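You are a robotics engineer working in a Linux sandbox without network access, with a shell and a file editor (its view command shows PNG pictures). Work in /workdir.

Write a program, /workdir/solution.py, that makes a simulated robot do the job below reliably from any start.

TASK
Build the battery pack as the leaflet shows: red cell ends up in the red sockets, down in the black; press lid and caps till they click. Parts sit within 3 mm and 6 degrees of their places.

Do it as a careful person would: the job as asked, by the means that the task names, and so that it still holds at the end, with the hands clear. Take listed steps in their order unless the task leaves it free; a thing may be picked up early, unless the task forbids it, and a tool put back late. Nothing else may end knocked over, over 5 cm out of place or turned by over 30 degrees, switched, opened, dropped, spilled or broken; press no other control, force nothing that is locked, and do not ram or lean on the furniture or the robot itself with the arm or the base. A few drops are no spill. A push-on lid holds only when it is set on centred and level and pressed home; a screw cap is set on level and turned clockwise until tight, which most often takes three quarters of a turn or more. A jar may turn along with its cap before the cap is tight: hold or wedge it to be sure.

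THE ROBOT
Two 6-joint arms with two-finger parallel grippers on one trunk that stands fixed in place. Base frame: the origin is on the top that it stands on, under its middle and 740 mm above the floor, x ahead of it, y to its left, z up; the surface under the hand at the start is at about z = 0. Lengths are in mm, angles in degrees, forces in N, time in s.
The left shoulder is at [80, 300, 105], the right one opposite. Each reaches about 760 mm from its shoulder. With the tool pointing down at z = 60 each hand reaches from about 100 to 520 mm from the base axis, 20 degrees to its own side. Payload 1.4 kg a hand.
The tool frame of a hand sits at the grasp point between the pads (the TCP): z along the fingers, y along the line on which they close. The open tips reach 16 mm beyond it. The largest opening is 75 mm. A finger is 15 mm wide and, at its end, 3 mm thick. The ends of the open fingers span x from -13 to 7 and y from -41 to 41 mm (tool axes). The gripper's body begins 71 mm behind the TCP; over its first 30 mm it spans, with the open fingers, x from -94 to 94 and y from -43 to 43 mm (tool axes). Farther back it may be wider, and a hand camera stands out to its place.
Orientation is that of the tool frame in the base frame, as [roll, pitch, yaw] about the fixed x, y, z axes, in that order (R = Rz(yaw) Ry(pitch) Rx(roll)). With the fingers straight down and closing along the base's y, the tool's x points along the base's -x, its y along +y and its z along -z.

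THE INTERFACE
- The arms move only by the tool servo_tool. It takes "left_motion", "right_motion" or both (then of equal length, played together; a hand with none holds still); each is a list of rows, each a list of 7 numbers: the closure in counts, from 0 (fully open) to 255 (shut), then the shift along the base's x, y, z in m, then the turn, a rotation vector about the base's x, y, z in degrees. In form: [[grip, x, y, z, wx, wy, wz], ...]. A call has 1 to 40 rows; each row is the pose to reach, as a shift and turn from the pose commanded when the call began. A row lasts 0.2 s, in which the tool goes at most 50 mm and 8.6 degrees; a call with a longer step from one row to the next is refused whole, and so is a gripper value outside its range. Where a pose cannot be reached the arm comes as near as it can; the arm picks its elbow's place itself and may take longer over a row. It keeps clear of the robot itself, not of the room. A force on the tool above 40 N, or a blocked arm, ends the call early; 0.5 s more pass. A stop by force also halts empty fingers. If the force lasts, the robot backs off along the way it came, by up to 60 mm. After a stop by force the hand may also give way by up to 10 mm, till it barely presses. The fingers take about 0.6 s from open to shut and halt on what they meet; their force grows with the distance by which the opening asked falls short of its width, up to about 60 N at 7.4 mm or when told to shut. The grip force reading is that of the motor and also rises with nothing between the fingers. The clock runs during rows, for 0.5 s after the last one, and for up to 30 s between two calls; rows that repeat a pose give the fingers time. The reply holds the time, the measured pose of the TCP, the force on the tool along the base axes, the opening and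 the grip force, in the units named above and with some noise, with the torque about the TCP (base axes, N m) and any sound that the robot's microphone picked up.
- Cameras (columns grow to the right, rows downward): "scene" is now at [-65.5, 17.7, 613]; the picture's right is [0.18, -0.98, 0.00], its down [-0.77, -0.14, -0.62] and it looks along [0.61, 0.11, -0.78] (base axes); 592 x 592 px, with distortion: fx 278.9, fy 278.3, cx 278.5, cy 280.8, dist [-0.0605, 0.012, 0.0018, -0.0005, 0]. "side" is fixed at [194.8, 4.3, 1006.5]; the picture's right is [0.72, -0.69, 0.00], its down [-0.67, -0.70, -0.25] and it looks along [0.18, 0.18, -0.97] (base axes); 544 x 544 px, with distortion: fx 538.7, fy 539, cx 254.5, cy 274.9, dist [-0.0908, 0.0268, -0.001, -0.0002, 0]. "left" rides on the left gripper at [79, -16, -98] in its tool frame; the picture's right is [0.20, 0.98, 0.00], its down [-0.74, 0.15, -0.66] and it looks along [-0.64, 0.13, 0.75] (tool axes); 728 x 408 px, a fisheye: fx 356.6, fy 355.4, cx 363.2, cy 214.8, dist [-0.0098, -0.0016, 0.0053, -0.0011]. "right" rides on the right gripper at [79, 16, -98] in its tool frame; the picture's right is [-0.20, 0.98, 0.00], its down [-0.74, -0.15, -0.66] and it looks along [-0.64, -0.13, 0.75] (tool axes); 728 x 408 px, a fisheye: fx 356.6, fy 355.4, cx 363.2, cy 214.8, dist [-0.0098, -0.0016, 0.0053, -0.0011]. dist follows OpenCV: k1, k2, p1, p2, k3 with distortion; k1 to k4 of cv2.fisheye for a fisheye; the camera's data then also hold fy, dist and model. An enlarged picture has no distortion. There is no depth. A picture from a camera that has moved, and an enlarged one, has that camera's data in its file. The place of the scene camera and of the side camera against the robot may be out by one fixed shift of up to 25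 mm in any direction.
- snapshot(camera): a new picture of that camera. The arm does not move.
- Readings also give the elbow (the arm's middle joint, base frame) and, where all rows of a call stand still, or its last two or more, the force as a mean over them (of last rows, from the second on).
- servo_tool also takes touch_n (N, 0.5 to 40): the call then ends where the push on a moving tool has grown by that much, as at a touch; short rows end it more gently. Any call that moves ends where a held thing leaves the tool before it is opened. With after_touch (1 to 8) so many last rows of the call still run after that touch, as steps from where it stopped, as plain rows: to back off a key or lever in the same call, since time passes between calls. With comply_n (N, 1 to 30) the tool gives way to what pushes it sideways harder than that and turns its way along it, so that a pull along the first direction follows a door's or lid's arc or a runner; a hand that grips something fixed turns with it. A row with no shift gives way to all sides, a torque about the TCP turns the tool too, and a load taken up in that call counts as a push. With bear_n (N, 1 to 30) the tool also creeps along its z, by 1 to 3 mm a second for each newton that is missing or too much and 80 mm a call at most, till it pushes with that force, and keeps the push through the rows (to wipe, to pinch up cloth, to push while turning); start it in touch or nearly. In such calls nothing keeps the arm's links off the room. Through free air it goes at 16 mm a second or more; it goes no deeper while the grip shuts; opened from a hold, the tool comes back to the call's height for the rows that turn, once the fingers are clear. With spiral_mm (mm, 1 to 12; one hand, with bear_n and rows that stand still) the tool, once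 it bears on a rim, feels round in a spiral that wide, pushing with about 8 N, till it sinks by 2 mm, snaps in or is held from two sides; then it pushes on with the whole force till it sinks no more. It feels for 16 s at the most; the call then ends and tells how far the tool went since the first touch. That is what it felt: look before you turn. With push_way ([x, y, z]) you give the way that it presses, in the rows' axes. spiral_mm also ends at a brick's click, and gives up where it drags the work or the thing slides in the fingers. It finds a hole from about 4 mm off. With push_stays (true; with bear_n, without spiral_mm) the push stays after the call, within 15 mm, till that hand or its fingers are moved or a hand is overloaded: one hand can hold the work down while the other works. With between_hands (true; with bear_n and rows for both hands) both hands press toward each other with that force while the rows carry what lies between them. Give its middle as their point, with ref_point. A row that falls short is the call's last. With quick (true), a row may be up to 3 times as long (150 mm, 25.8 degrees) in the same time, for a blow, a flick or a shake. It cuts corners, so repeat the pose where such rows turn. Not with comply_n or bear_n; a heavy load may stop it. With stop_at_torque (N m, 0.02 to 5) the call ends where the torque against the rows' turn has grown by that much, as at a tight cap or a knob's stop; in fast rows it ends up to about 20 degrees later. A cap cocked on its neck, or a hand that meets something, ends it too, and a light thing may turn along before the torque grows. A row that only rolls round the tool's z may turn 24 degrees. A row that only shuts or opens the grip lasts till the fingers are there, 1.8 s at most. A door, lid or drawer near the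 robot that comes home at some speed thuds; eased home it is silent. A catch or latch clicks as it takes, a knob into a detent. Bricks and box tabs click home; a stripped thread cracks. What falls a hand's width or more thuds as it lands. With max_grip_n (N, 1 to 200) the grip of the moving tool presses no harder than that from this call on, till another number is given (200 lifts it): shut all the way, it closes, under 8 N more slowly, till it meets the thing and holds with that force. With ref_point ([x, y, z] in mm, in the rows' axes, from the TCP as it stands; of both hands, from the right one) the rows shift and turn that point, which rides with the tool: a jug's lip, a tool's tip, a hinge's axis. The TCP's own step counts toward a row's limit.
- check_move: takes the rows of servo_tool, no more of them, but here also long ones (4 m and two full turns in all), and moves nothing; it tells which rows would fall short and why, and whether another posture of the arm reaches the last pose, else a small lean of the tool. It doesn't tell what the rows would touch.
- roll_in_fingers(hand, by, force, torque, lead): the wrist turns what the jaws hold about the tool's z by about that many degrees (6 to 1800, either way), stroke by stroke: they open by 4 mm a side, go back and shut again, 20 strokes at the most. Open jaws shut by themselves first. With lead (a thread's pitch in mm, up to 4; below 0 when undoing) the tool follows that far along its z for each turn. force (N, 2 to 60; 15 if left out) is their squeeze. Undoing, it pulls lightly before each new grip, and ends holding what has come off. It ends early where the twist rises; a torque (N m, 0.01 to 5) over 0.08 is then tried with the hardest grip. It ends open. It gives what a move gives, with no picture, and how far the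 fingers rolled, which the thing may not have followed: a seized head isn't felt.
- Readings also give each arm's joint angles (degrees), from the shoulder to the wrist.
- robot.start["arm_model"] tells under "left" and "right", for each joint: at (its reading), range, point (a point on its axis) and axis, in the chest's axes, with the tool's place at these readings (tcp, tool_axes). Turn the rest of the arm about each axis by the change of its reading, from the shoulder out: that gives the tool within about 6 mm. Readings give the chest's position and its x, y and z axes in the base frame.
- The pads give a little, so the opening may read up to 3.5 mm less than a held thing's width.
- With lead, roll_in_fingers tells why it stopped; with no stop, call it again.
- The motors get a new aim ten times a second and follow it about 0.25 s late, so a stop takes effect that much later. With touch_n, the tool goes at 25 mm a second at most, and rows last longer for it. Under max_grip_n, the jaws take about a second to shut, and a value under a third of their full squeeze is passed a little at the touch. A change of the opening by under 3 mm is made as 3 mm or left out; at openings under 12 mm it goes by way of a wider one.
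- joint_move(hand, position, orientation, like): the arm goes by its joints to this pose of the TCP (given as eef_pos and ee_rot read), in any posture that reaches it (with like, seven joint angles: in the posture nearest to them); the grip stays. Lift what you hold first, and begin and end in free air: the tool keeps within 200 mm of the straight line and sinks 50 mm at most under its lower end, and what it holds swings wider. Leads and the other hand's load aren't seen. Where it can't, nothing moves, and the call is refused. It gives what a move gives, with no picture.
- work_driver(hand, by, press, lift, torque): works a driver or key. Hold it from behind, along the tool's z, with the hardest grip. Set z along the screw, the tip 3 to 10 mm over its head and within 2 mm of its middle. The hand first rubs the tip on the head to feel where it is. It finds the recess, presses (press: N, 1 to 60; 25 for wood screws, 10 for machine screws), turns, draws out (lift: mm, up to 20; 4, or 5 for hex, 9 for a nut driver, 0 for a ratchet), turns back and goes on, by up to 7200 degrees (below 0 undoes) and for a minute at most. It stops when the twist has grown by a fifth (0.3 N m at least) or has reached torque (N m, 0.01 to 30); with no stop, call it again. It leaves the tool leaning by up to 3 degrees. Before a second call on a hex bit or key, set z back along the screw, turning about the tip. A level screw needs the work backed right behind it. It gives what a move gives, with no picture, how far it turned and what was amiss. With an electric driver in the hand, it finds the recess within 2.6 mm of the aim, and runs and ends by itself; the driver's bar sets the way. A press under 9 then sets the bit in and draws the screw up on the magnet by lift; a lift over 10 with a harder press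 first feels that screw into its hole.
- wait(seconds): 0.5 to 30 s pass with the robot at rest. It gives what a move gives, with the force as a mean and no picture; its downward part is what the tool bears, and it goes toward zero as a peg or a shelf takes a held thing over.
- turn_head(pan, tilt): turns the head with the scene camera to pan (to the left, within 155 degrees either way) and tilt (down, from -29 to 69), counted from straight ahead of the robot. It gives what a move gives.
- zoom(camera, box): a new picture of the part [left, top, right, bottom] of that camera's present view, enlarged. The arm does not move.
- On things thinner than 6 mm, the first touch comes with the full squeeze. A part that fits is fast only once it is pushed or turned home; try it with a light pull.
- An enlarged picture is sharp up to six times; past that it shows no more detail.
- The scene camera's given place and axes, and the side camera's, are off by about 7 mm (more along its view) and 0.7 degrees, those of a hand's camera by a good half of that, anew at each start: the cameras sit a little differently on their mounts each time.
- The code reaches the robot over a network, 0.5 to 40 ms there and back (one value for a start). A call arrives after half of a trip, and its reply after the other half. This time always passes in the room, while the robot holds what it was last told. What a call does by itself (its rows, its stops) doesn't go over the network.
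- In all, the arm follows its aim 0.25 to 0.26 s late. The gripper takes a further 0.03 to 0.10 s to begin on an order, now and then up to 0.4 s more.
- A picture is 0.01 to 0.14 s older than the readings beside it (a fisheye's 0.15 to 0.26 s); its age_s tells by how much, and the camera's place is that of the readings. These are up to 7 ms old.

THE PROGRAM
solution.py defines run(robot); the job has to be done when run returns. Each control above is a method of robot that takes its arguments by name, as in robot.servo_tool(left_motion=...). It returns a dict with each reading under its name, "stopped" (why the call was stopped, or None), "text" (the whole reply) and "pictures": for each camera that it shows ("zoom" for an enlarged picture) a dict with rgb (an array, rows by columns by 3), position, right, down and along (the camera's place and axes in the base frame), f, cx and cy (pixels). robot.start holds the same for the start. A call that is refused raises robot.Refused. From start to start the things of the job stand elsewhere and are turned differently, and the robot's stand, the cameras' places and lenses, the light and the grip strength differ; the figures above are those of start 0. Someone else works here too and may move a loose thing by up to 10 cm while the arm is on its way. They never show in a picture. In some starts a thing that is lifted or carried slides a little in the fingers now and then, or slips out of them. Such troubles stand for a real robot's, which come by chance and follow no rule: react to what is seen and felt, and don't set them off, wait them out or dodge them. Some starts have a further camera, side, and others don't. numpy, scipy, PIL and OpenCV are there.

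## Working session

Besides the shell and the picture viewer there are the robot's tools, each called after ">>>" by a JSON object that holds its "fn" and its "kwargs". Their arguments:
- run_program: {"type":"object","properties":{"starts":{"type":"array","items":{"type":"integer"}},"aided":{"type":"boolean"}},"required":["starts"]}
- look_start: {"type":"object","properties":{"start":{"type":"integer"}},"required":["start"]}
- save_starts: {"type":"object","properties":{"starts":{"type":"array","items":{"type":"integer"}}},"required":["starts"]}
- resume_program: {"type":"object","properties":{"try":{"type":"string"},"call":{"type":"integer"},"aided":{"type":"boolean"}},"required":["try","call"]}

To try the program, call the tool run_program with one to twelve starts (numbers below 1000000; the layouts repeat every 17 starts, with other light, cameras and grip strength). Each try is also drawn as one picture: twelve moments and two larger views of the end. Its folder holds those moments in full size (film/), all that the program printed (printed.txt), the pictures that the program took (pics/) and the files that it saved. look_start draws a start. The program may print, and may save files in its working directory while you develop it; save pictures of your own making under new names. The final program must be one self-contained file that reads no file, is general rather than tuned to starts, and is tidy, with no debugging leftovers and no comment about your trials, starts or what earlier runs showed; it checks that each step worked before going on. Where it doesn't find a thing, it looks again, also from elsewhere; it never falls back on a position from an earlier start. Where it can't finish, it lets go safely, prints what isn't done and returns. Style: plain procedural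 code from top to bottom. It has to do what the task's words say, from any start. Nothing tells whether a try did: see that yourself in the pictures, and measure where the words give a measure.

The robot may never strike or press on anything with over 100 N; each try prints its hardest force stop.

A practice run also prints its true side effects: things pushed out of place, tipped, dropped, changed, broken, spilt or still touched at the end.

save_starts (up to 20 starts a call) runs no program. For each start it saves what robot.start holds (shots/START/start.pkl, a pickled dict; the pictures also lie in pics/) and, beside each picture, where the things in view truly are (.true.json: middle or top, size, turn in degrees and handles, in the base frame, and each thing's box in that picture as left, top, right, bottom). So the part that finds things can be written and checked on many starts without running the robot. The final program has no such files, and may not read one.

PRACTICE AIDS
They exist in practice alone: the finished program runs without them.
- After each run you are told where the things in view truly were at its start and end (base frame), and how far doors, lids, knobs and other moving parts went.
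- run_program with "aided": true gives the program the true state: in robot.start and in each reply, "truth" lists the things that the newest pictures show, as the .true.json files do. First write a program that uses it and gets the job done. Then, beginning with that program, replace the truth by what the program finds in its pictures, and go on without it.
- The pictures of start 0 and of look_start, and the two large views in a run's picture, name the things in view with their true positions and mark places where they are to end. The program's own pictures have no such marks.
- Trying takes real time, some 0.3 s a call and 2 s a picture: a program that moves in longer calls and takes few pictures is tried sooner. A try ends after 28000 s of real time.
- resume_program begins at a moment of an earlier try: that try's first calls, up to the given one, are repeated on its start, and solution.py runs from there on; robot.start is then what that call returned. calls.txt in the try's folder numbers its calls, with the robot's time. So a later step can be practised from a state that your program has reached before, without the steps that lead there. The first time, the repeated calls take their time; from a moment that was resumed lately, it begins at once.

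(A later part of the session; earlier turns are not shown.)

```bash
cd /workdir/dev; cat pB_job.py
```

```text
# ---------------------------------------------------------------- taking up, setting down, pressing and shoving

RISES = ((60, 0), (40, 30), (0, 60), (0, 40), (30, 0), (0, 20))
FEELING = ((0, 0), (0, 0), (1.3, 0), (-1.3, 0), (0, 1.3), (0, -1.3), (1.6, 1.6), (-1.6, -1.6), (1.6, -1.6), (-1.6, 1.6))
CLICKING, PRESSES = ("lid",) + CAPS, (12, 20, 28, 36, 45, 55, 66, 78)


def spoken(thing):
    return thing["kind"].replace("_", " ")


def known(*things):
    return all(named(thing["name"]) is thing for thing in things)


def lift_of(thing):
    """How far a thing has to rise to be free of where it stands."""
    low = apply(place_of(thing), SHAPES[thing["kind"]]["points"])[:, 2].min()
    return 12.0 if low < 2.5 else 30.0 if thing["kind"] == "cell" else 24.0


def workable(hand, T, opening, lift, thing):
    """Whether a planned tool pose still does, now that the places are known better."""
    solids = obstacles(hand, (thing["name"],))
    return np.isfinite(ease(hand, T[None], lift, 0.8) + tightness(hand, T[None], opening, lift, solids, -0.2))[0]


def withdraw(hand):
    """Takes the empty hand back from where it worked."""
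    near = tool_of(hand) @ shift(0, 0, -30)
    return glide(hand, near, over(hand, near, jaws_of(hand), ((40, 30),) + RISES), step=20.0)


def approach(hand, thing, tool, opening, lift, short=0.0):
    """Takes the hand, looking again and again, to a tool pose at a thing, or so far short above it.
    Gives that pose as it then stands, or None if the hand did not get there."""
    name, grasp = thing["name"], inv(place_of(thing)) @ tool

    def aim(back):
        return shift(0, 0, short) @ place_of(thing) @ grasp @ shift(0, 0, -back)

    if abs(jaws_of(hand) - opening) > 1.5:
        set_jaws(hand, opening)
    high, sighted = over(hand, aim(30), opening, RISES), bool(thing["seat"] or thing["failures"])
    if not travel(hand, postures(hand, high)[0]):
        trace("not travelled", name)
        return None
    for back in (None, 30, 16):
        arrived = back is None or (glide(hand, aim(back), step=20.0) and np.linalg.norm(force_on(hand)) < 16)
        sighted |= bool(arrived and look(hand, name)[name])
        if not sighted and known(thing):
            sighted = thing["sure"] = bool(look_from_head(place_of(thing)[:3, 3], 60, name)[name])
        distance, degrees = gap(aim(0), tool) if known(thing) else (np.inf, 0)
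        if not (arrived and thing["sure"] and distance < 40 and degrees < 25
                and workable(hand, place_of(thing) @ grasp, opening, lift, thing)):
            trace("not seen or not workable", name, arrived, sighted, distance, degrees, state=True)
            if back:
                glide(hand, high)
            return None
    trace("before touching", name, state=True)
    if settle(hand, aim(16), 0.8) and glide(hand, aim(0), step=5.0, touch_n=20.0):
        return place_of(thing) @ grasp
    withdraw(hand)
    return None


def take_up(move):
    """Grips a thing and lifts it. Tells whether it is in the hand."""
    hand, thing, grasp, lift = move["hand"], move["thing"], move["grasp"], move["start"]["lift"]
    opening = move["width"] + PICK_PLAY
    thing["T"] = inv(frame_of(thing["on"])) @ move["at"]
    if approach(hand, thing, move["at"] @ grasp, opening, lift) is None:
        return False
    set_jaws(hand, 0)
    if not -4.5 < jaws_of(hand) - move["width"] < 2:
        trace("bad width", jaws_of(hand), move["width"])
        set_jaws(hand, opening)
        withdraw(hand)
        forget(thing)
        look(hand)
        return False
    note_grip(hand, thing, move["width"], grasp)
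    return glide(hand, shift(0, 0, lift) @ tool_of(hand), step=10.0) and still_held(hand)


def note_grip(hand, thing, width, grasp):
    """The pads centre and square what they grip, and may shift it a little along themselves."""
    hand_over(thing, hand)
    thing.update(seat=None, width=width)
    NOW["fitting"] = None
    H = np.eye(len(BELIEF["cov"]))[BELIEF["rows"][thing["name"]]]
    loosen(thing, variances(0.3, 4, 0.3, 5, 0.7, 5))
    axis = thing["T"][:3, :3] @ grasp[:3, 1]
    middle = apply(thing["T"], apply(grasp, [0, 0, PAD_END]))
    H = inv(lever(shift(*middle))) @ lever(shift(*thing["T"][:3, 3])) @ H
    info = np.diag([0, 1 / 0.2 ** 2, 0, 1 / 0.5 ** 2, 0, 1 / 0.5 ** 2])
    correct(H, info, info @ np.r_[0, -middle[1], 0, np.degrees(np.cross(axis, EY))])


def let_go(thing):
    """Lowers a held thing by feel alone, where it is if there is room or else onto a free spot, and opens the jaws."""
    hand, opening = thing["on"], min(thing["width"] + 2 * PICK_PLAY, 75)
    points = apply(place_of(thing), SKINS[thing["kind"]]["points"])
    down = shift(0, 0, -points[:, 2].min())
    low = down @ tool_of(hand)
    free = min(distances(apply(down, points)[None], 0.0, obstacles(hand))[0], bench_room(points).min() - 20) > 3
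    move = None if free and workable(hand, low, opening, 8, thing) else plan_aside(thing)
    if move:
        aside = move["to"] @ move["grasp"]
        arrived = travel(hand, postures(hand, over(hand, aside, jaws_of(hand), ((0, 70), (0, 40), (0, 20))))[0])
        low = aside if arrived else shift(0, 0, -tool_of(hand)[2, 3]) @ tool_of(hand)
    glide(hand, low, step=5.0, touch_n=18.0)
    forget(thing)
    set_jaws(hand, opening)
    withdraw(hand)


def still_held(hand):
    """Whether the jaws are still as wide as what they took. What has slipped and caught again is put down."""
    thing = held_by(hand)
    if thing and jaws_of(hand) < thing["width"] - 6:
        print("The %s slipped in the %s hand." % (spoken(thing), hand))
        drive(hand, [], still=6)
        if jaws_of(hand) > 0.5:
            let_go(thing)
        else:
            forget(thing)
    return held_by(hand) is not None


def lower(hand, aim, sink):
    """Lowers the held thing from just over its place. Tells whether it got all the way in."""
    up = max(sink - 6.0, -2.0)
    while True:
        arrived = glide(hand, shift(0, 0, up) @ aim, step=4.0, touch_n=22.0)
        left = tool_of(hand)[2, 3] - aim[2, 3]
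        trace("lower", round(up, 1), "left", round(left, 1), force_on(hand))
        if not arrived or up < -5 or (up < 0 and left < 1.5) or left - up > (4 if force_on(hand)[2] > 10 else 6):
            return left < (2.5 if sink else 6.0)
        up = -1.5 if left < sink - 4 and up > 0 else up - 4


def line_up(hand, thing, base, height, aim, thorough):
    """From a height over its place, looks at the held thing and at what it goes on. Tells whether both are there."""
    things = [t for t in (thing, base) if t]
    names = [t["name"] for t in things]
    if height is not None and not (settle(hand, aim(height)) and still_held(hand)):
        return False
    loosen(thing, SLIPPED / 250)
    verdicts = look(hand, *names)
    if height is not None and base and known(base) and (thorough or not all(verdicts[name] for name in names)):
        look_from_head(place_of(thing)[:3, 3], 40 + SHAPES[thing["kind"]]["radius"], *names)
    if verdicts[names[0]] is False:
        loosen(thing, SLIPPED)
    return known(*things) and verdicts[names[0]] is not False


def set_down(move):
    """Puts the held thing in its place, lets go and draws back. Tells whether it sits there."""
    hand, goal, thing = move["hand"], move["goal"], move["thing"]
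    base, sink = named(goal.get("base")), goal["sink"]
    NOW["fitting"] = thing["name"] if goal.get("seat") and thing["kind"] in CLICKING else None
    local, opening = inv(frame_of(goal.get("base"))) @ move["to"], thing["width"] + goal["play"]

    def aim(up=0.0):
        return shift(0, 0, up) @ frame_of(goal.get("base")) @ local @ inv(thing["T"])

    def ready(height):
        thorough = thing["kind"] not in ("cell", "bridge") or height == sink + 3
        return line_up(hand, thing, base, height, aim, thorough) and workable(hand, aim(), opening, goal["lift"], thing)

    high = over(hand, aim(goal["lift"]), jaws_of(hand), ((0, 40), (0, 25), (25, 10), (0, 12)))
    if not (travel(hand, postures(hand, high)[0]) and still_held(hand) and ready(None)):
        trace("not ready high", thing["name"], state=True)
        return False
    placed, felt = False, 0
    for x, y in (FEELING if base else FEELING[:2]) if ready(goal["lift"]) else ():
        if not ready(sink + 3) or not settle(hand, shift(x, y, 0) @ aim(sink + 3)):
            break
        trace("before lowering", thing["name"], np.sqrt(np.diag(doubt(thing["name"], goal.get("base"), place_of(thing)))), state=True)
        placed, felt = (lower(hand, shift(x, y, 0) @ aim(), sink) and still_held(hand)) or thing["clicked"], felt + 1
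        if placed or not glide(hand, aim(sink + 3), step=6.0):
            break
        loosen(thing, SLIPPED / 10)
    if not placed:
        trace("not placed", thing["name"], state=True)
        glide(hand, shift(0, 0, goal["lift"]) @ tool_of(hand), high, step=10.0)
        thing.update(failures=thing["failures"] + 2 * (felt > 2), sense=0.0)
        return False
    hand_over(thing, goal.get("base"))
    enlist(thing["name"], variances([0.7] * 3, [1.5] * 3))
    local = local @ inv(move["to"]) @ move["rest"]
    thing.update(T=local, seat=goal["seat"] if thing["clicked"] else None)
    drive(hand, [blend(ARMS[hand]["read"], ARMS[hand]["aim"], 0.25)], still=0)
    set_jaws(hand, opening)
    withdraw(hand)
    return sits(hand, thing, base, local, goal.get("seat"))


def sits(hand, thing, base, local, seat):
    """Checks by eye that a thing that was let go is where it was put, and only then counts its seat as filled."""
    names, middle = [t["name"] for t in (thing, base) if t], place_of(thing)[:3, 3]
    for attempt in range(3 if seat else 1):
        if attempt == 0:
            verdict = look(hand, *names)[thing["name"]]
        else:
            verdict = look_from_head(middle, 90, *names)[thing["name"]] if attempt == 1 else inspect(thing)
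        if not known(thing):
            return False
        off = misfit(thing, frame_of(thing["on"]) @ local)
        trace("after release", thing["name"], verdict, round(off, 2), state=True)
        if verdict and off < 0.8:
            break
    if verdict is False and not thing["clicked"]:
        forget(thing)
    elif seat and (off < 1 or thing["clicked"]):
        thing.update(seat=seat, sure=True, T=local if thing["kind"] in CAPS else thing["T"])
    elif seat:
        hand_over(thing, None)
    return thing["seat"] == seat and known(thing)


def press(thing):
    """Presses a seated thing with the shut fingertips, ever harder, till it clicks. Tells whether it did."""
    hand, tool = plan_press(thing) or (None, None)
    tool = hand and approach(hand, thing, tool, 0.0, 8, 4.0)
    if tool is None:
        return thing["clicked"]
    NOW["fitting"] = thing["name"]
    glide(hand, tool, step=2.0)
    for force in PRESSES[:5 + 2 * thing["failures"]]:
        stopped = drive(hand, [bearing(hand, tool, force)], step=4.0)["stopped"]
        trace("pressing", force, force_on(hand), tool_of(hand)[:3, 3] - tool[:3, 3], int(thing["clicked"]), state=True)
        if stopped or thing["clicked"]:
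            break
    glide(hand, tool, shift(0, 0, 8) @ tool, step=8.0)
    withdraw(hand)
    look(hand, thing["name"], "holder")
    return thing["clicked"]


def shove(move):
    """Slides a thing over the bench, and looks for it anew. Tells whether the hand made the whole stroke."""
    hand, thing, opening, slide = move["hand"], move["thing"], move["opening"], move["slide"]
    tool = approach(hand, thing, move["tool"], opening, 8, 0.0 if opening else 5.0)
    if tool is None:
        return False
    SHOVED_FROM.append(place_of(thing)[:2, 3])
    way = [shift(*share * slide) @ tool for share in np.linspace(0, 1, int(np.linalg.norm(slide) / 12) + 1)]
    if opening:
        set_jaws(hand, 0)
        done = glide(hand, *[shift(0, 0, 2) @ T for T in way], way[-1], step=10.0)
        set_jaws(hand, opening)
    else:
        sag = 14 if thing["kind"] in ROUND else 5
        for T in way:
            done = not drive(hand, [bearing(hand, T, 9.0)], step=6.0, still=0)["stopped"] and tool_of(hand)[2, 3] > T[2, 3] - sag
            trace("dragging", tool_of(hand)[:3, 3] - T[:3, 3], thing["name"], state=True)
            if not done:
                break
        glide(hand, shift(0, 0, max(T[2, 3] - tool_of(hand)[2, 3], 0) + 8) @ tool_of(hand), step=8.0)
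    withdraw(hand)
    forget(thing)
    look(hand)
    trace("after shove", thing["name"], state=True)
    return done


# ---------------------------------------------------------------- the job

def unclicked():
    return [thing for thing in THINGS + ASIDE if thing["seat"] and thing["kind"] in CLICKING and not thing["clicked"]]


def in_hand():
    return next((thing for thing in THINGS if thing["on"] in HANDS), None)


def start_at(thing):
    return station(thing["kind"], place_of(thing), lift_of(thing), PICK_PLAY, 2.0 * thing["failures"], thing=thing)


def plan_aside(thing):
    """The move that sets a thing down on a free spot of the bench."""
    for fine in (False, True):
        spots = [stop for stop in stopovers(thing, fine) if "base" not in stop]
        move = spots and plan(thing["kind"], [start_at(thing)], spots, fine=fine)
        if move:
            return move
    return None


def best_move(things, seats):
    """The best move toward setting one of these things, all of one kind, in one of the places, the far ones first."""
    holder, held, kind = place_of(named("holder")), in_hand(), things[0]["kind"]
    starts = [start_at(thing) for thing in things]
    foot = FOOT[held["on"] if held else min(HANDS, key=lambda hand: np.linalg.norm(FOOT[hand] - holder[:3, 3]))]
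    away = np.array([np.linalg.norm((holder @ seat["T"])[:3, 3] - foot) for seat in seats])
    goals = [station(kind, holder @ seat["T"], seat["sink"] + 8, DROP_PLAY, cost,
                     seat=seat["name"], sink=seat["sink"], base="holder")
             for seat, cost in zip(seats, np.minimum((away.max() - away) / 15, 3))]
    move = plan(kind, starts, goals) or plan(kind, starts, goals, fine=True)
    for fine in (False, True):
        if move is None or move["cost"] > (25 if fine else 14):
            move = cheapest([move] + [plan(kind, [start], goals, stopovers(start["thing"], fine), fine) for start in starts])
    if held:
        return move or plan_aside(held)
    stuck = [move["thing"]] * (move["thing"]["failures"] > 2) if move else [thing for thing in things if not plan_aside(thing)]
    stuck = [thing for thing in stuck if lift_of(thing) < 20]
    return cheapest(map(plan_shove, stuck)) or move or cheapest(plan_rake(thing) for thing in stuck if kind in ROUND)


def next_move(seats):
    held, kinds = in_hand(), [seat["kind"] for seat in seats]
    if held and (held["failures"] > 2 or held["kind"] not in kinds):
        return plan_aside(held)
    loose = [held] if held else [t for t in THINGS if t["kind"] in kinds and not t["seat"]]
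    for kind in dict.fromkeys(t["kind"] for t in sorted(loose, key=lambda t: (t["failures"] > 4, kinds.index(t["kind"])))):
        move = best_move([t for t in loose if t["kind"] == kind], [seat for seat in seats if seat["kind"] == kind])
        if move:
            return move
    return None


def carry_out(move):
    thing = move["thing"]
    trace("MOVE", move["hand"], thing["name"], thing["on"], place_of(thing)[:3, 3], *(("slide", move["slide"], "tilt", round(angle(-EZ, move["tool"][:3, 2]))) if "slide" in move else ("->", move["goal"].get("seat") or move["goal"].get("base"), move["to"][:3, 3], "tilt", round(angle(-EZ, (move["at"] @ move["grasp"])[:3, 2])), round(angle(-EZ, (move["to"] @ move["grasp"])[:3, 2])), "grasp", move["grasp"][:3, 3])))
    worked = shove(move) if "slide" in move else set_down(move) if thing["on"] in HANDS else take_up(move)
    if not worked and in_hand():
        drive(move["hand"], [], still=4)
        still_held(move["hand"])
    thing["failures"] = 0 if worked else thing["failures"] + 1
    NOW["setbacks"] += not worked


def search():
    scan_round()
    peek_round()


def steps_done():
    filled = [thing["seat"] for thing in THINGS + ASIDE if thing["clicked"] or thing["kind"] not in CLICKING]
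    return [step for step in SEATS if all(seat["name"] in filled for seat in step)]


def work():
    """Goes on step by step till all is done and checked, or till nothing has come of many tries."""
    tries, missed, done, checked = 0, sum(map(lacking, KIT)), 0, len(steps_done())
    while tries < 24:
        trace("state", keep=True)
        doubtful, free = [thing for thing in THINGS if not thing["sure"]], not in_hand()
        if not named("holder") or (free and not doubtful and sum(map(lacking, KIT)) > missed):
            search()
            missed, tries = sum(map(lacking, KIT)), tries + 2
        elif free and doubtful:
            make_sure(doubtful[0])
        elif free and len(steps_done()) > checked:
            check_step(steps_done()[-1])
            checked = len(steps_done())
        elif unclicked():
            thing = unclicked()[0]
            trace("MOVE press", thing["name"])
            thing["failures"] = 0 if press(thing) else thing["failures"] + 1
            if thing["failures"] > 2 and known(thing):
                thing.update(seat=None, failures=0)
        elif open_seats():
            move = next_move(open_seats())
            if move:
                carry_out(move)
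            else:
                search()
                tries += 6
        else:
            break
        missed, checked = min(missed, sum(map(lacking, KIT))), min(checked, len(steps_done()))
        filled = sum(bool(thing["seat"]) + thing["clicked"] for thing in THINGS + ASIDE)
        tries, NOW["setbacks"] = (0, 0) if filled > done else (tries + 1, NOW["setbacks"])
        done = max(done, filled)


def finish():
    """Lets go of what is still held, takes the hands away and tells how things stand."""
    if in_hand():
        let_go(in_hand())
    for hand in HANDS:
        park(hand)
    filled = [thing["seat"] for thing in THINGS + ASIDE]
    undone = [seat["name"] for step in SEATS for seat in step if seat["name"] not in filled]
    undone += ["click of the " + spoken(thing) for thing in unclicked()]
    print("Not done: " + "; ".join(undone) + "." if undone else "The pack is built.")


def run(robot):
    ROBOT.update(robot=robot, head=robot.start["head pan, tilt"])
    begin(robot.start)
    fold_arms()
    find_in(picture("scene"), ["leaflet"], 0.25)
    spread_arms()
    try:
        scan_round()
        get_bearings()
        peek_round()
        work()
    except robot.Refused as refusal:
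        print("The robot refused a call:", refusal)
    finish()
```

```bash
cd /workdir/dev; cat pA_watch.py
```

```text
# ---------------------------------------------------------------- taking pictures and keeping track of things

MOVED, SLID = variances(8, 8, 0, 0, 0, 8), variances([2.5] * 3, [4] * 3)
SLIPPED = variances(2.5, 0.4, 2.5, 0.8, 4, 0.8)  # along the pads
BENCH = np.array([4.9, 0.06, 0.24, 0.6, 0.12, 0.14])
WHITES = dict(scene=[], left=[], right=[])
MEMORY = {}
NEAR_VIEW, FAR_VIEW = np.array([0.0, -5, 95, 80, 0, 0]), np.array([0.0, 25, 62, 75, 0, 0])


def bench_colour(pic):
    """The commonest colour where a picture should show the bench top."""
    C, (h, w) = eye_of(pic), pic["rgb"].shape[:2]
    px = np.mgrid[8:w:14, 8:h:14].reshape(2, -1).T
    px = px[in_picture(pic, px)]
    d = rays(pic, px) @ C[:3, :3].T
    depth, paint = cast(whole_scene(), C[:3, 3], d)[:2]
    ground = C[:3, 3] + d * depth[:, None]
    c = tints(cv2.blur(pic["rgb"], (3, 3))[px[:, 1], px[:, 0]])
    near = np.linalg.norm(ground[:, :2] - [330, 0], axis=1) < 600
    weight = (paint == PAINT["table"]) * near * (1 + 9 * BARE[bench_cells(ground)])
    weight = (weight + 0.02) * (np.exp(-0.5 * np.sum(((c - BENCH[:3]) / BENCH[3:]) ** 2, 1)) + 1e-9)
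    close = np.exp(-0.5 * np.sum(((c[:, None] - c[::3]) / [0.12, 0.025, 0.035]) ** 2, -1)) * weight[:, None]
    best = close[:, close.sum(0).argmax()]
    return best @ c / best.sum()


def picture(camera, box=None):
    if box is None:
        pic = call("snapshot", camera=camera)["pictures"][camera]
    else:
        pic = call("zoom", camera=camera, box=[int(v) for v in box])["pictures"]["zoom"]
    pic = dict(pic, camera=camera, step=4 if camera in HANDS else 2 if box is None else 3)
    if camera in HANDS:
        note_pose(camera, camera_pose(pic) @ inv(ARMS[camera]["mount"]))
    if box is None:
        WHITES[camera].append(bench_colour(pic))
        MEMORY[camera] = dict(pic)
    develop(pic, np.median(WHITES[camera], 0))
    trace("picture", camera, box, pic["white"], pic=pic)
    return pic


def forget(thing):
    """Drops a thing from what is believed. What sits on the holder is kept aside till that is found again."""
    trace("forget", thing["name"], place_of(thing)[:3, 3])
    ASIDE.extend(t for t in THINGS if t["on"] == thing["name"] and t["seat"])
    THINGS[:] = [t for t in THINGS if t is not thing and t["on"] != thing["name"]]
    if thing["kind"] == "holder":
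        SKINS["holder"] = skin_of("holder")


def check_ends(pic, thing, T):
    """Weighs which end of a cap is the open one, from the side by its outline and from an end by the dark of its bore.
    Turns it if need be."""
    scene, C, number = whole_scene(), eye_of(pic), number_of(thing)
    eye = apply(inv(T), C[:3, 3])
    if np.linalg.norm(eye) > pic["f"] / 1.2:
        return
    facing, snug, bore = unit(eye)[2], [0.0, 0.0], 0.0

    def on_end(x, y, r):
        return apply(T, at_height(circle(x, y, r), 11 * np.sign(facing)))

    def brightness(x, y, r):
        return sample(pic["colours"], project(pic, apply(inv(C), on_end(x, y, r))))[:, 0]

    for i, R in enumerate((UP, OVER) if abs(facing) < 0.7 else ()):
        scene[number] = (SHAPES[thing["kind"]], T @ R)
        seen = fit(pic, C, scene, [number], T @ R, variances([1.5] * 3, 4, 4, 0), search=False)
        outline = seen and seen["edges"]["outside"] == PAINT["table"]
        if seen is None or outline.sum() < 15:
            return
        snug[i] = np.mean((seen["found"] * np.exp(-(seen["left"] / 0.5) ** 2))[outline])
    if abs(facing) > 0.4 and np.all(cast(scene, C[:3, 3], unit(on_end(0, 0, 5.8) - C[:3, 3]))[2] == number):
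        dark = max(np.percentile(brightness(x, y, 5.8), 25) - np.median(brightness(x, y, 2))
                   for x in (-1.2, 0, 1.2) for y in (-1.2, 0, 1.2))
        bore = np.sign(facing) * np.clip(3 * (dark - 0.1), -0.25, 0.45)
    thing["sense"] = 0.7 * thing["sense"] + snug[0] - snug[1] - bore
    trace("  capsense", thing["name"], round(snug[0] - snug[1] - bore, 2), round(thing["sense"], 2))
    if thing["sense"] < 0:
        thing.update(T=thing["T"] @ OVER, sense=-thing["sense"])


def check_slots(pic, lid):
    """The lid's slots are all alike and may have been matched one off: tries it a slot farther either way."""
    poses, shares = [lid["T"] @ shift(x, 0, 0) for x in (0, -8, 8)], [0.03, 0, 0]
    for i, T in enumerate(poses):
        lid["T"] = T
        seen = examine(pic, lid)
        shares[i] += seen["share"] if seen and abs(seen["twist"][0]) < 2 else 0
    trace("  slots", np.round(shares, 2))
    lid["T"] = poses[np.argmax(shares)]


def examine_widely(pic, thing, seen, least):
    """Fits a thing once more as if it had been moved, and gives the better fit.
    The belief stays loose only if that is the new one, which takes at least such a share of its edges."""
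    before = BELIEF["cov"].copy()
    loosen(thing, MOVED if thing["on"] is None else SLIPPED if thing["on"] in HANDS else SLID)
    again = examine(pic, thing)
    trace("  again", thing["name"], round(seen["share"], 2), round(seen["surprise"]), again and (round(again["share"], 2), again["twist"]))
    if again and again["share"] > max(least, seen["share"] + (0.15 if seen["surprise"] <= 20 else -0.05)):
        return again
    BELIEF["cov"] = before
    return seen


def sight(pic, thing):
    """Corrects the belief by a thing in a picture. True if it is there, False if it isn't, None if the picture can't tell."""
    seen = examine(pic, thing)
    if seen is None or seen["count"] < 15:
        return None
    spread, loose, held = seen["spread"], thing["on"] is None, thing["on"] in HANDS
    movable = thing["on"] == pic["camera"] if held else thing["failures"] or not (thing["seat"] and thing["sure"])
    dim = held and thing["kind"] == "black_cap"  # hard to tell from the fingers and the holder
    if movable and (seen["share"] < 0.55 or seen["surprise"] > 20):
        seen = examine_widely(pic, thing, seen, 0.75 if dim else 0.5)
    elif held and not movable and seen["count"] > 60 and (seen["share"] < 0.7 or seen["surprise"] > 20):
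        seen = examine_widely(pic, thing, seen, 0.8)
    trace("  sight", thing["name"], "share %.2f count %d surprise %.0f spread %.1f" % (seen["share"], seen["count"], seen["surprise"], spread), seen["twist"])
    if seen["share"] < (0.6 if dim else 0.3 if seen["count"] > 200 and seen["surprise"] < 10 else 0.4):
        thing["missed"] += loose and seen["share"] < 0.15 and seen["count"] > 60
        judged = spread < 8 and not (held and seen["share"] > 0.25)
        return False if thing["missed"] > 3 or (judged and absent(pic, thing)) else None
    if seen["surprise"] > 20 and not movable:
        thing["sure"] &= not (thing["seat"] and seen["share"] > 0.7 and seen["count"] > 60)
        return None
    if seen["surprise"] > 60 and loose and thing["kind"] not in FIXTURES:  # it doesn't rest the way it was thought to
        return False
    absorb(seen)
    thing.update(missed=0, sure=thing["sure"] or bool(seen["share"] > 0.7 and seen["count"] > 25 and not thing["seat"]))
    if thing["kind"] in CAPS and loose:
        check_ends(pic, thing, seen["T"])
    if thing["kind"] == "lid" and not thing["seat"]:
        check_slots(pic, thing)
    return True


def review(pic, wanted=(), most=6):
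    """Fits the wanted things and the largest others that a picture shows. What is plainly gone from the bench is forgotten,
    and what seems gone from its seat is put in doubt."""
    view, ranked = inv(eye_of(pic)), []
    for thing in THINGS:
        P = apply(view @ place_of(thing), SKINS[thing["kind"]]["points"][:40])
        shown = (P[:, 2] > 0) & in_picture(pic, project(pic, P))
        size = np.mean(shown * SHAPES[thing["kind"]]["radius"] * pic["f"] / np.linalg.norm(P, axis=1))
        if thing["name"] in wanted or (size > 14 and shown.mean() > 0.25 and thing["kind"] != "leaflet"
                                       and not (thing["seat"] and thing["kind"] == "cell")):
            ranked.append((size, thing))
    verdicts = {}
    for _, thing in sorted(ranked, key=lambda entry: -entry[0]):
        if thing["name"] in wanted or not thing["sure"] or sum(v is not None for v in verdicts.values()) < most:
            verdicts[thing["name"]] = sight(pic, thing)
    for name, verdict in list(verdicts.items())[:-1]:
        if verdict is False or (verdict is None and name in wanted):
            verdicts[name] = sight(pic, named(name))
    for thing in [named(name) for name, verdict in verdicts.items() if verdict is False]:
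        thing["sure"] = thing["on"] in HANDS
        if thing["on"] is None:
            forget(thing)
    return verdicts


def absent(pic, thing):
    """Whether the picture shows, where the thing's colours should be, those of what is behind it."""
    scene, C, number = whole_scene(), eye_of(pic), number_of(thing)
    P = apply(place_of(thing), SKINS[thing["kind"]]["points"])
    px, d = project(pic, apply(inv(C), P)), unit(P - C[:3, 3])
    _, paint, body, _ = cast(scene, C[:3, 3], d)
    k = (body == number) & (paint != PAINT["any"]) & in_picture(pic, px)
    if k.mean() < 0.3:
        return False
    colours, behind = sample(pic["colours"], px[k]), cast(scene[:number] + scene[number + 1:], C[:3, 3], d[k])[1]
    own = np.mean(likeness(colours, paint[k]) > 0.1)
    other = np.mean((likeness(colours, behind) > 0.1) & (behind != PAINT["any"]))
    trace("  absent?", thing["name"], round(own, 2), round(other, 2))
    return own < 0.4 and other > own + 0.2


def look(hand, *names):
    """Takes a picture with a hand's camera. Tells what it shows of the named things."""
    pic = picture(hand)
    fingers = examine(pic, hand)
    trace("  fingers", fingers and ("share %.2f count %d surprise %.0f" % (fingers["share"], fingers["count"], fingers["surprise"]), fingers["twist"]))
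    if fingers and fingers["share"] > 0.4 and jaws_of(hand) > 3 and not held_by(hand):
        absorb(fingers)
    verdicts = review(pic, names)
    find_in(pic, list(KIT)[1:])
    find_in(pic, list(KIT)[1:], 0.45, 0.5)
    trace("looked", view=pic)
    return verdicts


def look_from_head(point, radius, *names):
    """Takes an enlarged picture of what is round a point with the head's camera."""
    for turned in (False, True):
        wide = MEMORY.get("scene") or picture("scene")
        P = apply(inv(eye_of(wide)), point)
        px, half = project(wide, P), np.clip(1.15 * radius * wide["f"] / np.linalg.norm(P), 50, 130)
        if turned or (P[2] > 0 and in_picture(wide, px, half)):
            break
        way = point - eye_of(wide)[:3, 3]
        turn_head(np.degrees(np.arctan2(point[1], point[0] + 100)), np.clip(90 - angle(way, -EZ), 30, 68))
    px = np.clip(px, half, np.array(wide["rgb"].shape[1::-1]) - half)
    pic = picture("scene", np.r_[px - half, px + half])
    verdicts = review(pic, names, 4)
    trace("looked", view=pic)
    return verdicts


def inspect(thing):
    """Takes a hand's camera to where it has a free view of a thing. Tells what that shows of it, or else the head's camera."""
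    name, verdict = thing["name"], None
    hand, posture = plan_look(thing) or (None, None)
    if hand and travel(hand, posture):
        verdict = look(hand, name)[name]
    if verdict is None and named(name) is thing:
        verdict = look_from_head(place_of(thing)[:3, 3], 60, name)[name]
    trace("inspected", name, hand, verdict, state=True)
    return verdict


def make_sure(thing):
    """Settles a doubt about a thing: it is kept if it is seen, or if it is seated and nothing speaks against it."""
    verdict = inspect(thing)
    if thing["on"] and not named(thing["on"]):  # what it sits on is gone, and has to be found first
        return
    thing["sure"] = bool(verdict or thing["clicked"] or (verdict is None and thing["seat"]))
    if not thing["sure"]:
        GHOSTS.append((thing["kind"], place_of(thing)[:3, 3]))
        forget(thing)
    elif verdict and thing["seat"] and thing["kind"] != "cell" and not thing["clicked"] and misfit(thing, seat_of(thing)) > 1.2:
        thing["seat"] = None
        hand_over(thing, None)


def check_step(step):
    """Looks over the things of a step that is done. Those that the head's camera can't make out are put in doubt."""
    things = [thing for thing in THINGS if any(thing["seat"] == seat["name"] for seat in step)]
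    for hand in HANDS:
        park(hand)
    verdicts = look_from_head(place_of(named("holder"))[:3, 3] + 40 * EZ, 130, "holder", *[thing["name"] for thing in things])
    for thing in things:
        thing["sure"] = bool(verdicts[thing["name"]])
    trace("checked", verdicts)


def turn_head(pan, tilt):
    if np.abs(np.subtract(NOW["head pan, tilt"], (pan, tilt))).max() > 2:
        call("turn_head", pan=float(np.clip(pan, -150, 150)), tilt=float(tilt))
        MEMORY.pop("scene", None)


def zoom_boxes(pic, votes):
    """Parts of a wide picture that together show all on the bench that may be a lacking thing."""
    paints = [PAINT[MAIN_PAINT[kind]] for kind in list(KIT)[1:] if lacking(kind) > 0]
    odd = (votes["votes"][..., paints].max(-1, initial=0) > 0.3).ravel()
    ground = on_level(pic, eye_of(pic), votes["px"], 10)
    odd &= within_work(ground) & (bench_room(ground) > 0)
    px, distance = votes["px"][odd], np.linalg.norm(ground[odd] - eye_of(pic)[:3, 3], axis=1)
    boxes, size = [], np.array(pic["rgb"].shape[1::-1])
    while len(px) > 1 and len(boxes) < 14:
        half = np.clip(150 * pic["f"] / distance, 50, 75)
        near = np.abs(px[::3, None] - px).max(-1) < 0.65 * half[::3, None]
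        best = near.sum(1).argmax()
        if near[best].sum() < 2:
            break
        h = half[::3][best]
        middle = np.clip((px[near[best]].min(0) + px[near[best]].max(0)) / 2, h, size - h)
        boxes.append(np.r_[middle - h, middle + h])
        px, distance = px[~near[best]], distance[~near[best]]
    return boxes


def scan():
    """Looks over what the head now faces: first the whole, then enlarged parts."""
    wide = picture("scene")
    review(wide, most=30)
    find_in(wide, ["leaflet"], 0.25)
    note_bare(votes_of(wide))
    find_in(wide, ["holder", "rack", "lid", "stand"])
    near = []
    for box in zoom_boxes(wide, votes_of(wide)):
        if any(lacking(kind) for kind in list(KIT)[1:]):
            near.append(picture("scene", box))
            review(near[-1], most=30)
            find_in(near[-1], list(KIT)[1:])
    for pic in near:
        find_in(pic, list(KIT)[1:], 0.25, 0.5)
        trace("looked", view=pic)
    trace("looked", view=wide)


def peek(hand, posture, swings):
    """Looks with a hand's camera from high over the bench, at the first of the swings at which there is room."""
    for swing in swings:
        q = posture + [swing, 0, 0, 0, 0, 0]
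        if clearance(hand, q[None], loaded_balls(hand, 75), obstacles(hand))[0][0] > 45 and travel(hand, q):
            return look(hand)


def get_bearings():
    """Each hand looks at the work from two sides, which shows where that hand truly is."""
    for hand in HANDS:
        way = np.mean([thing["T"][:3, 3] for thing in THINGS if thing["on"] is None], 0) - FOOT[hand]
        for posture, aside in ((NEAR_VIEW, -12), (FAR_VIEW + [0, 0, 0, 0, 12, 30], 12)):
            peek(hand, posture, np.degrees(np.arctan2(way[1], way[0])) + aside + np.array([0, 15, -15, 30, -30, 45, -45]))


def all_found():
    return not any(lacking(kind) for kind in KIT)


def scan_round():
    """Looks for all that is lacking with the head, also to both sides."""
    for hand in HANDS:
        park(hand)
    pan, tilt = ROBOT["head"]
    for turned in (0, 45, -45):
        if not turned or not all_found():
            turn_head(pan + turned, tilt)
            scan()
    trace("survey", {kind: lacking(kind) for kind in KIT if lacking(kind)}, state=True)


def peek_round():
    """Looks for all that is lacking with the hands, all round each arm's foot."""
    for posture in (NEAR_VIEW, FAR_VIEW):
        for hand in sorted(HANDS, key=lambda hand: np.linalg.norm(np.mean([t["T"][:3, 3] for t in THINGS], 0) - FOOT[hand])):
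            for swing in (75, 40, 5, -30, -65):
                if not all_found():
                    peek(hand, posture, -SIGN[hand] * swing + np.array([0, 10, -10]))
    trace("peeked", {kind: lacking(kind) for kind in KIT if lacking(kind)}, state=True)
```

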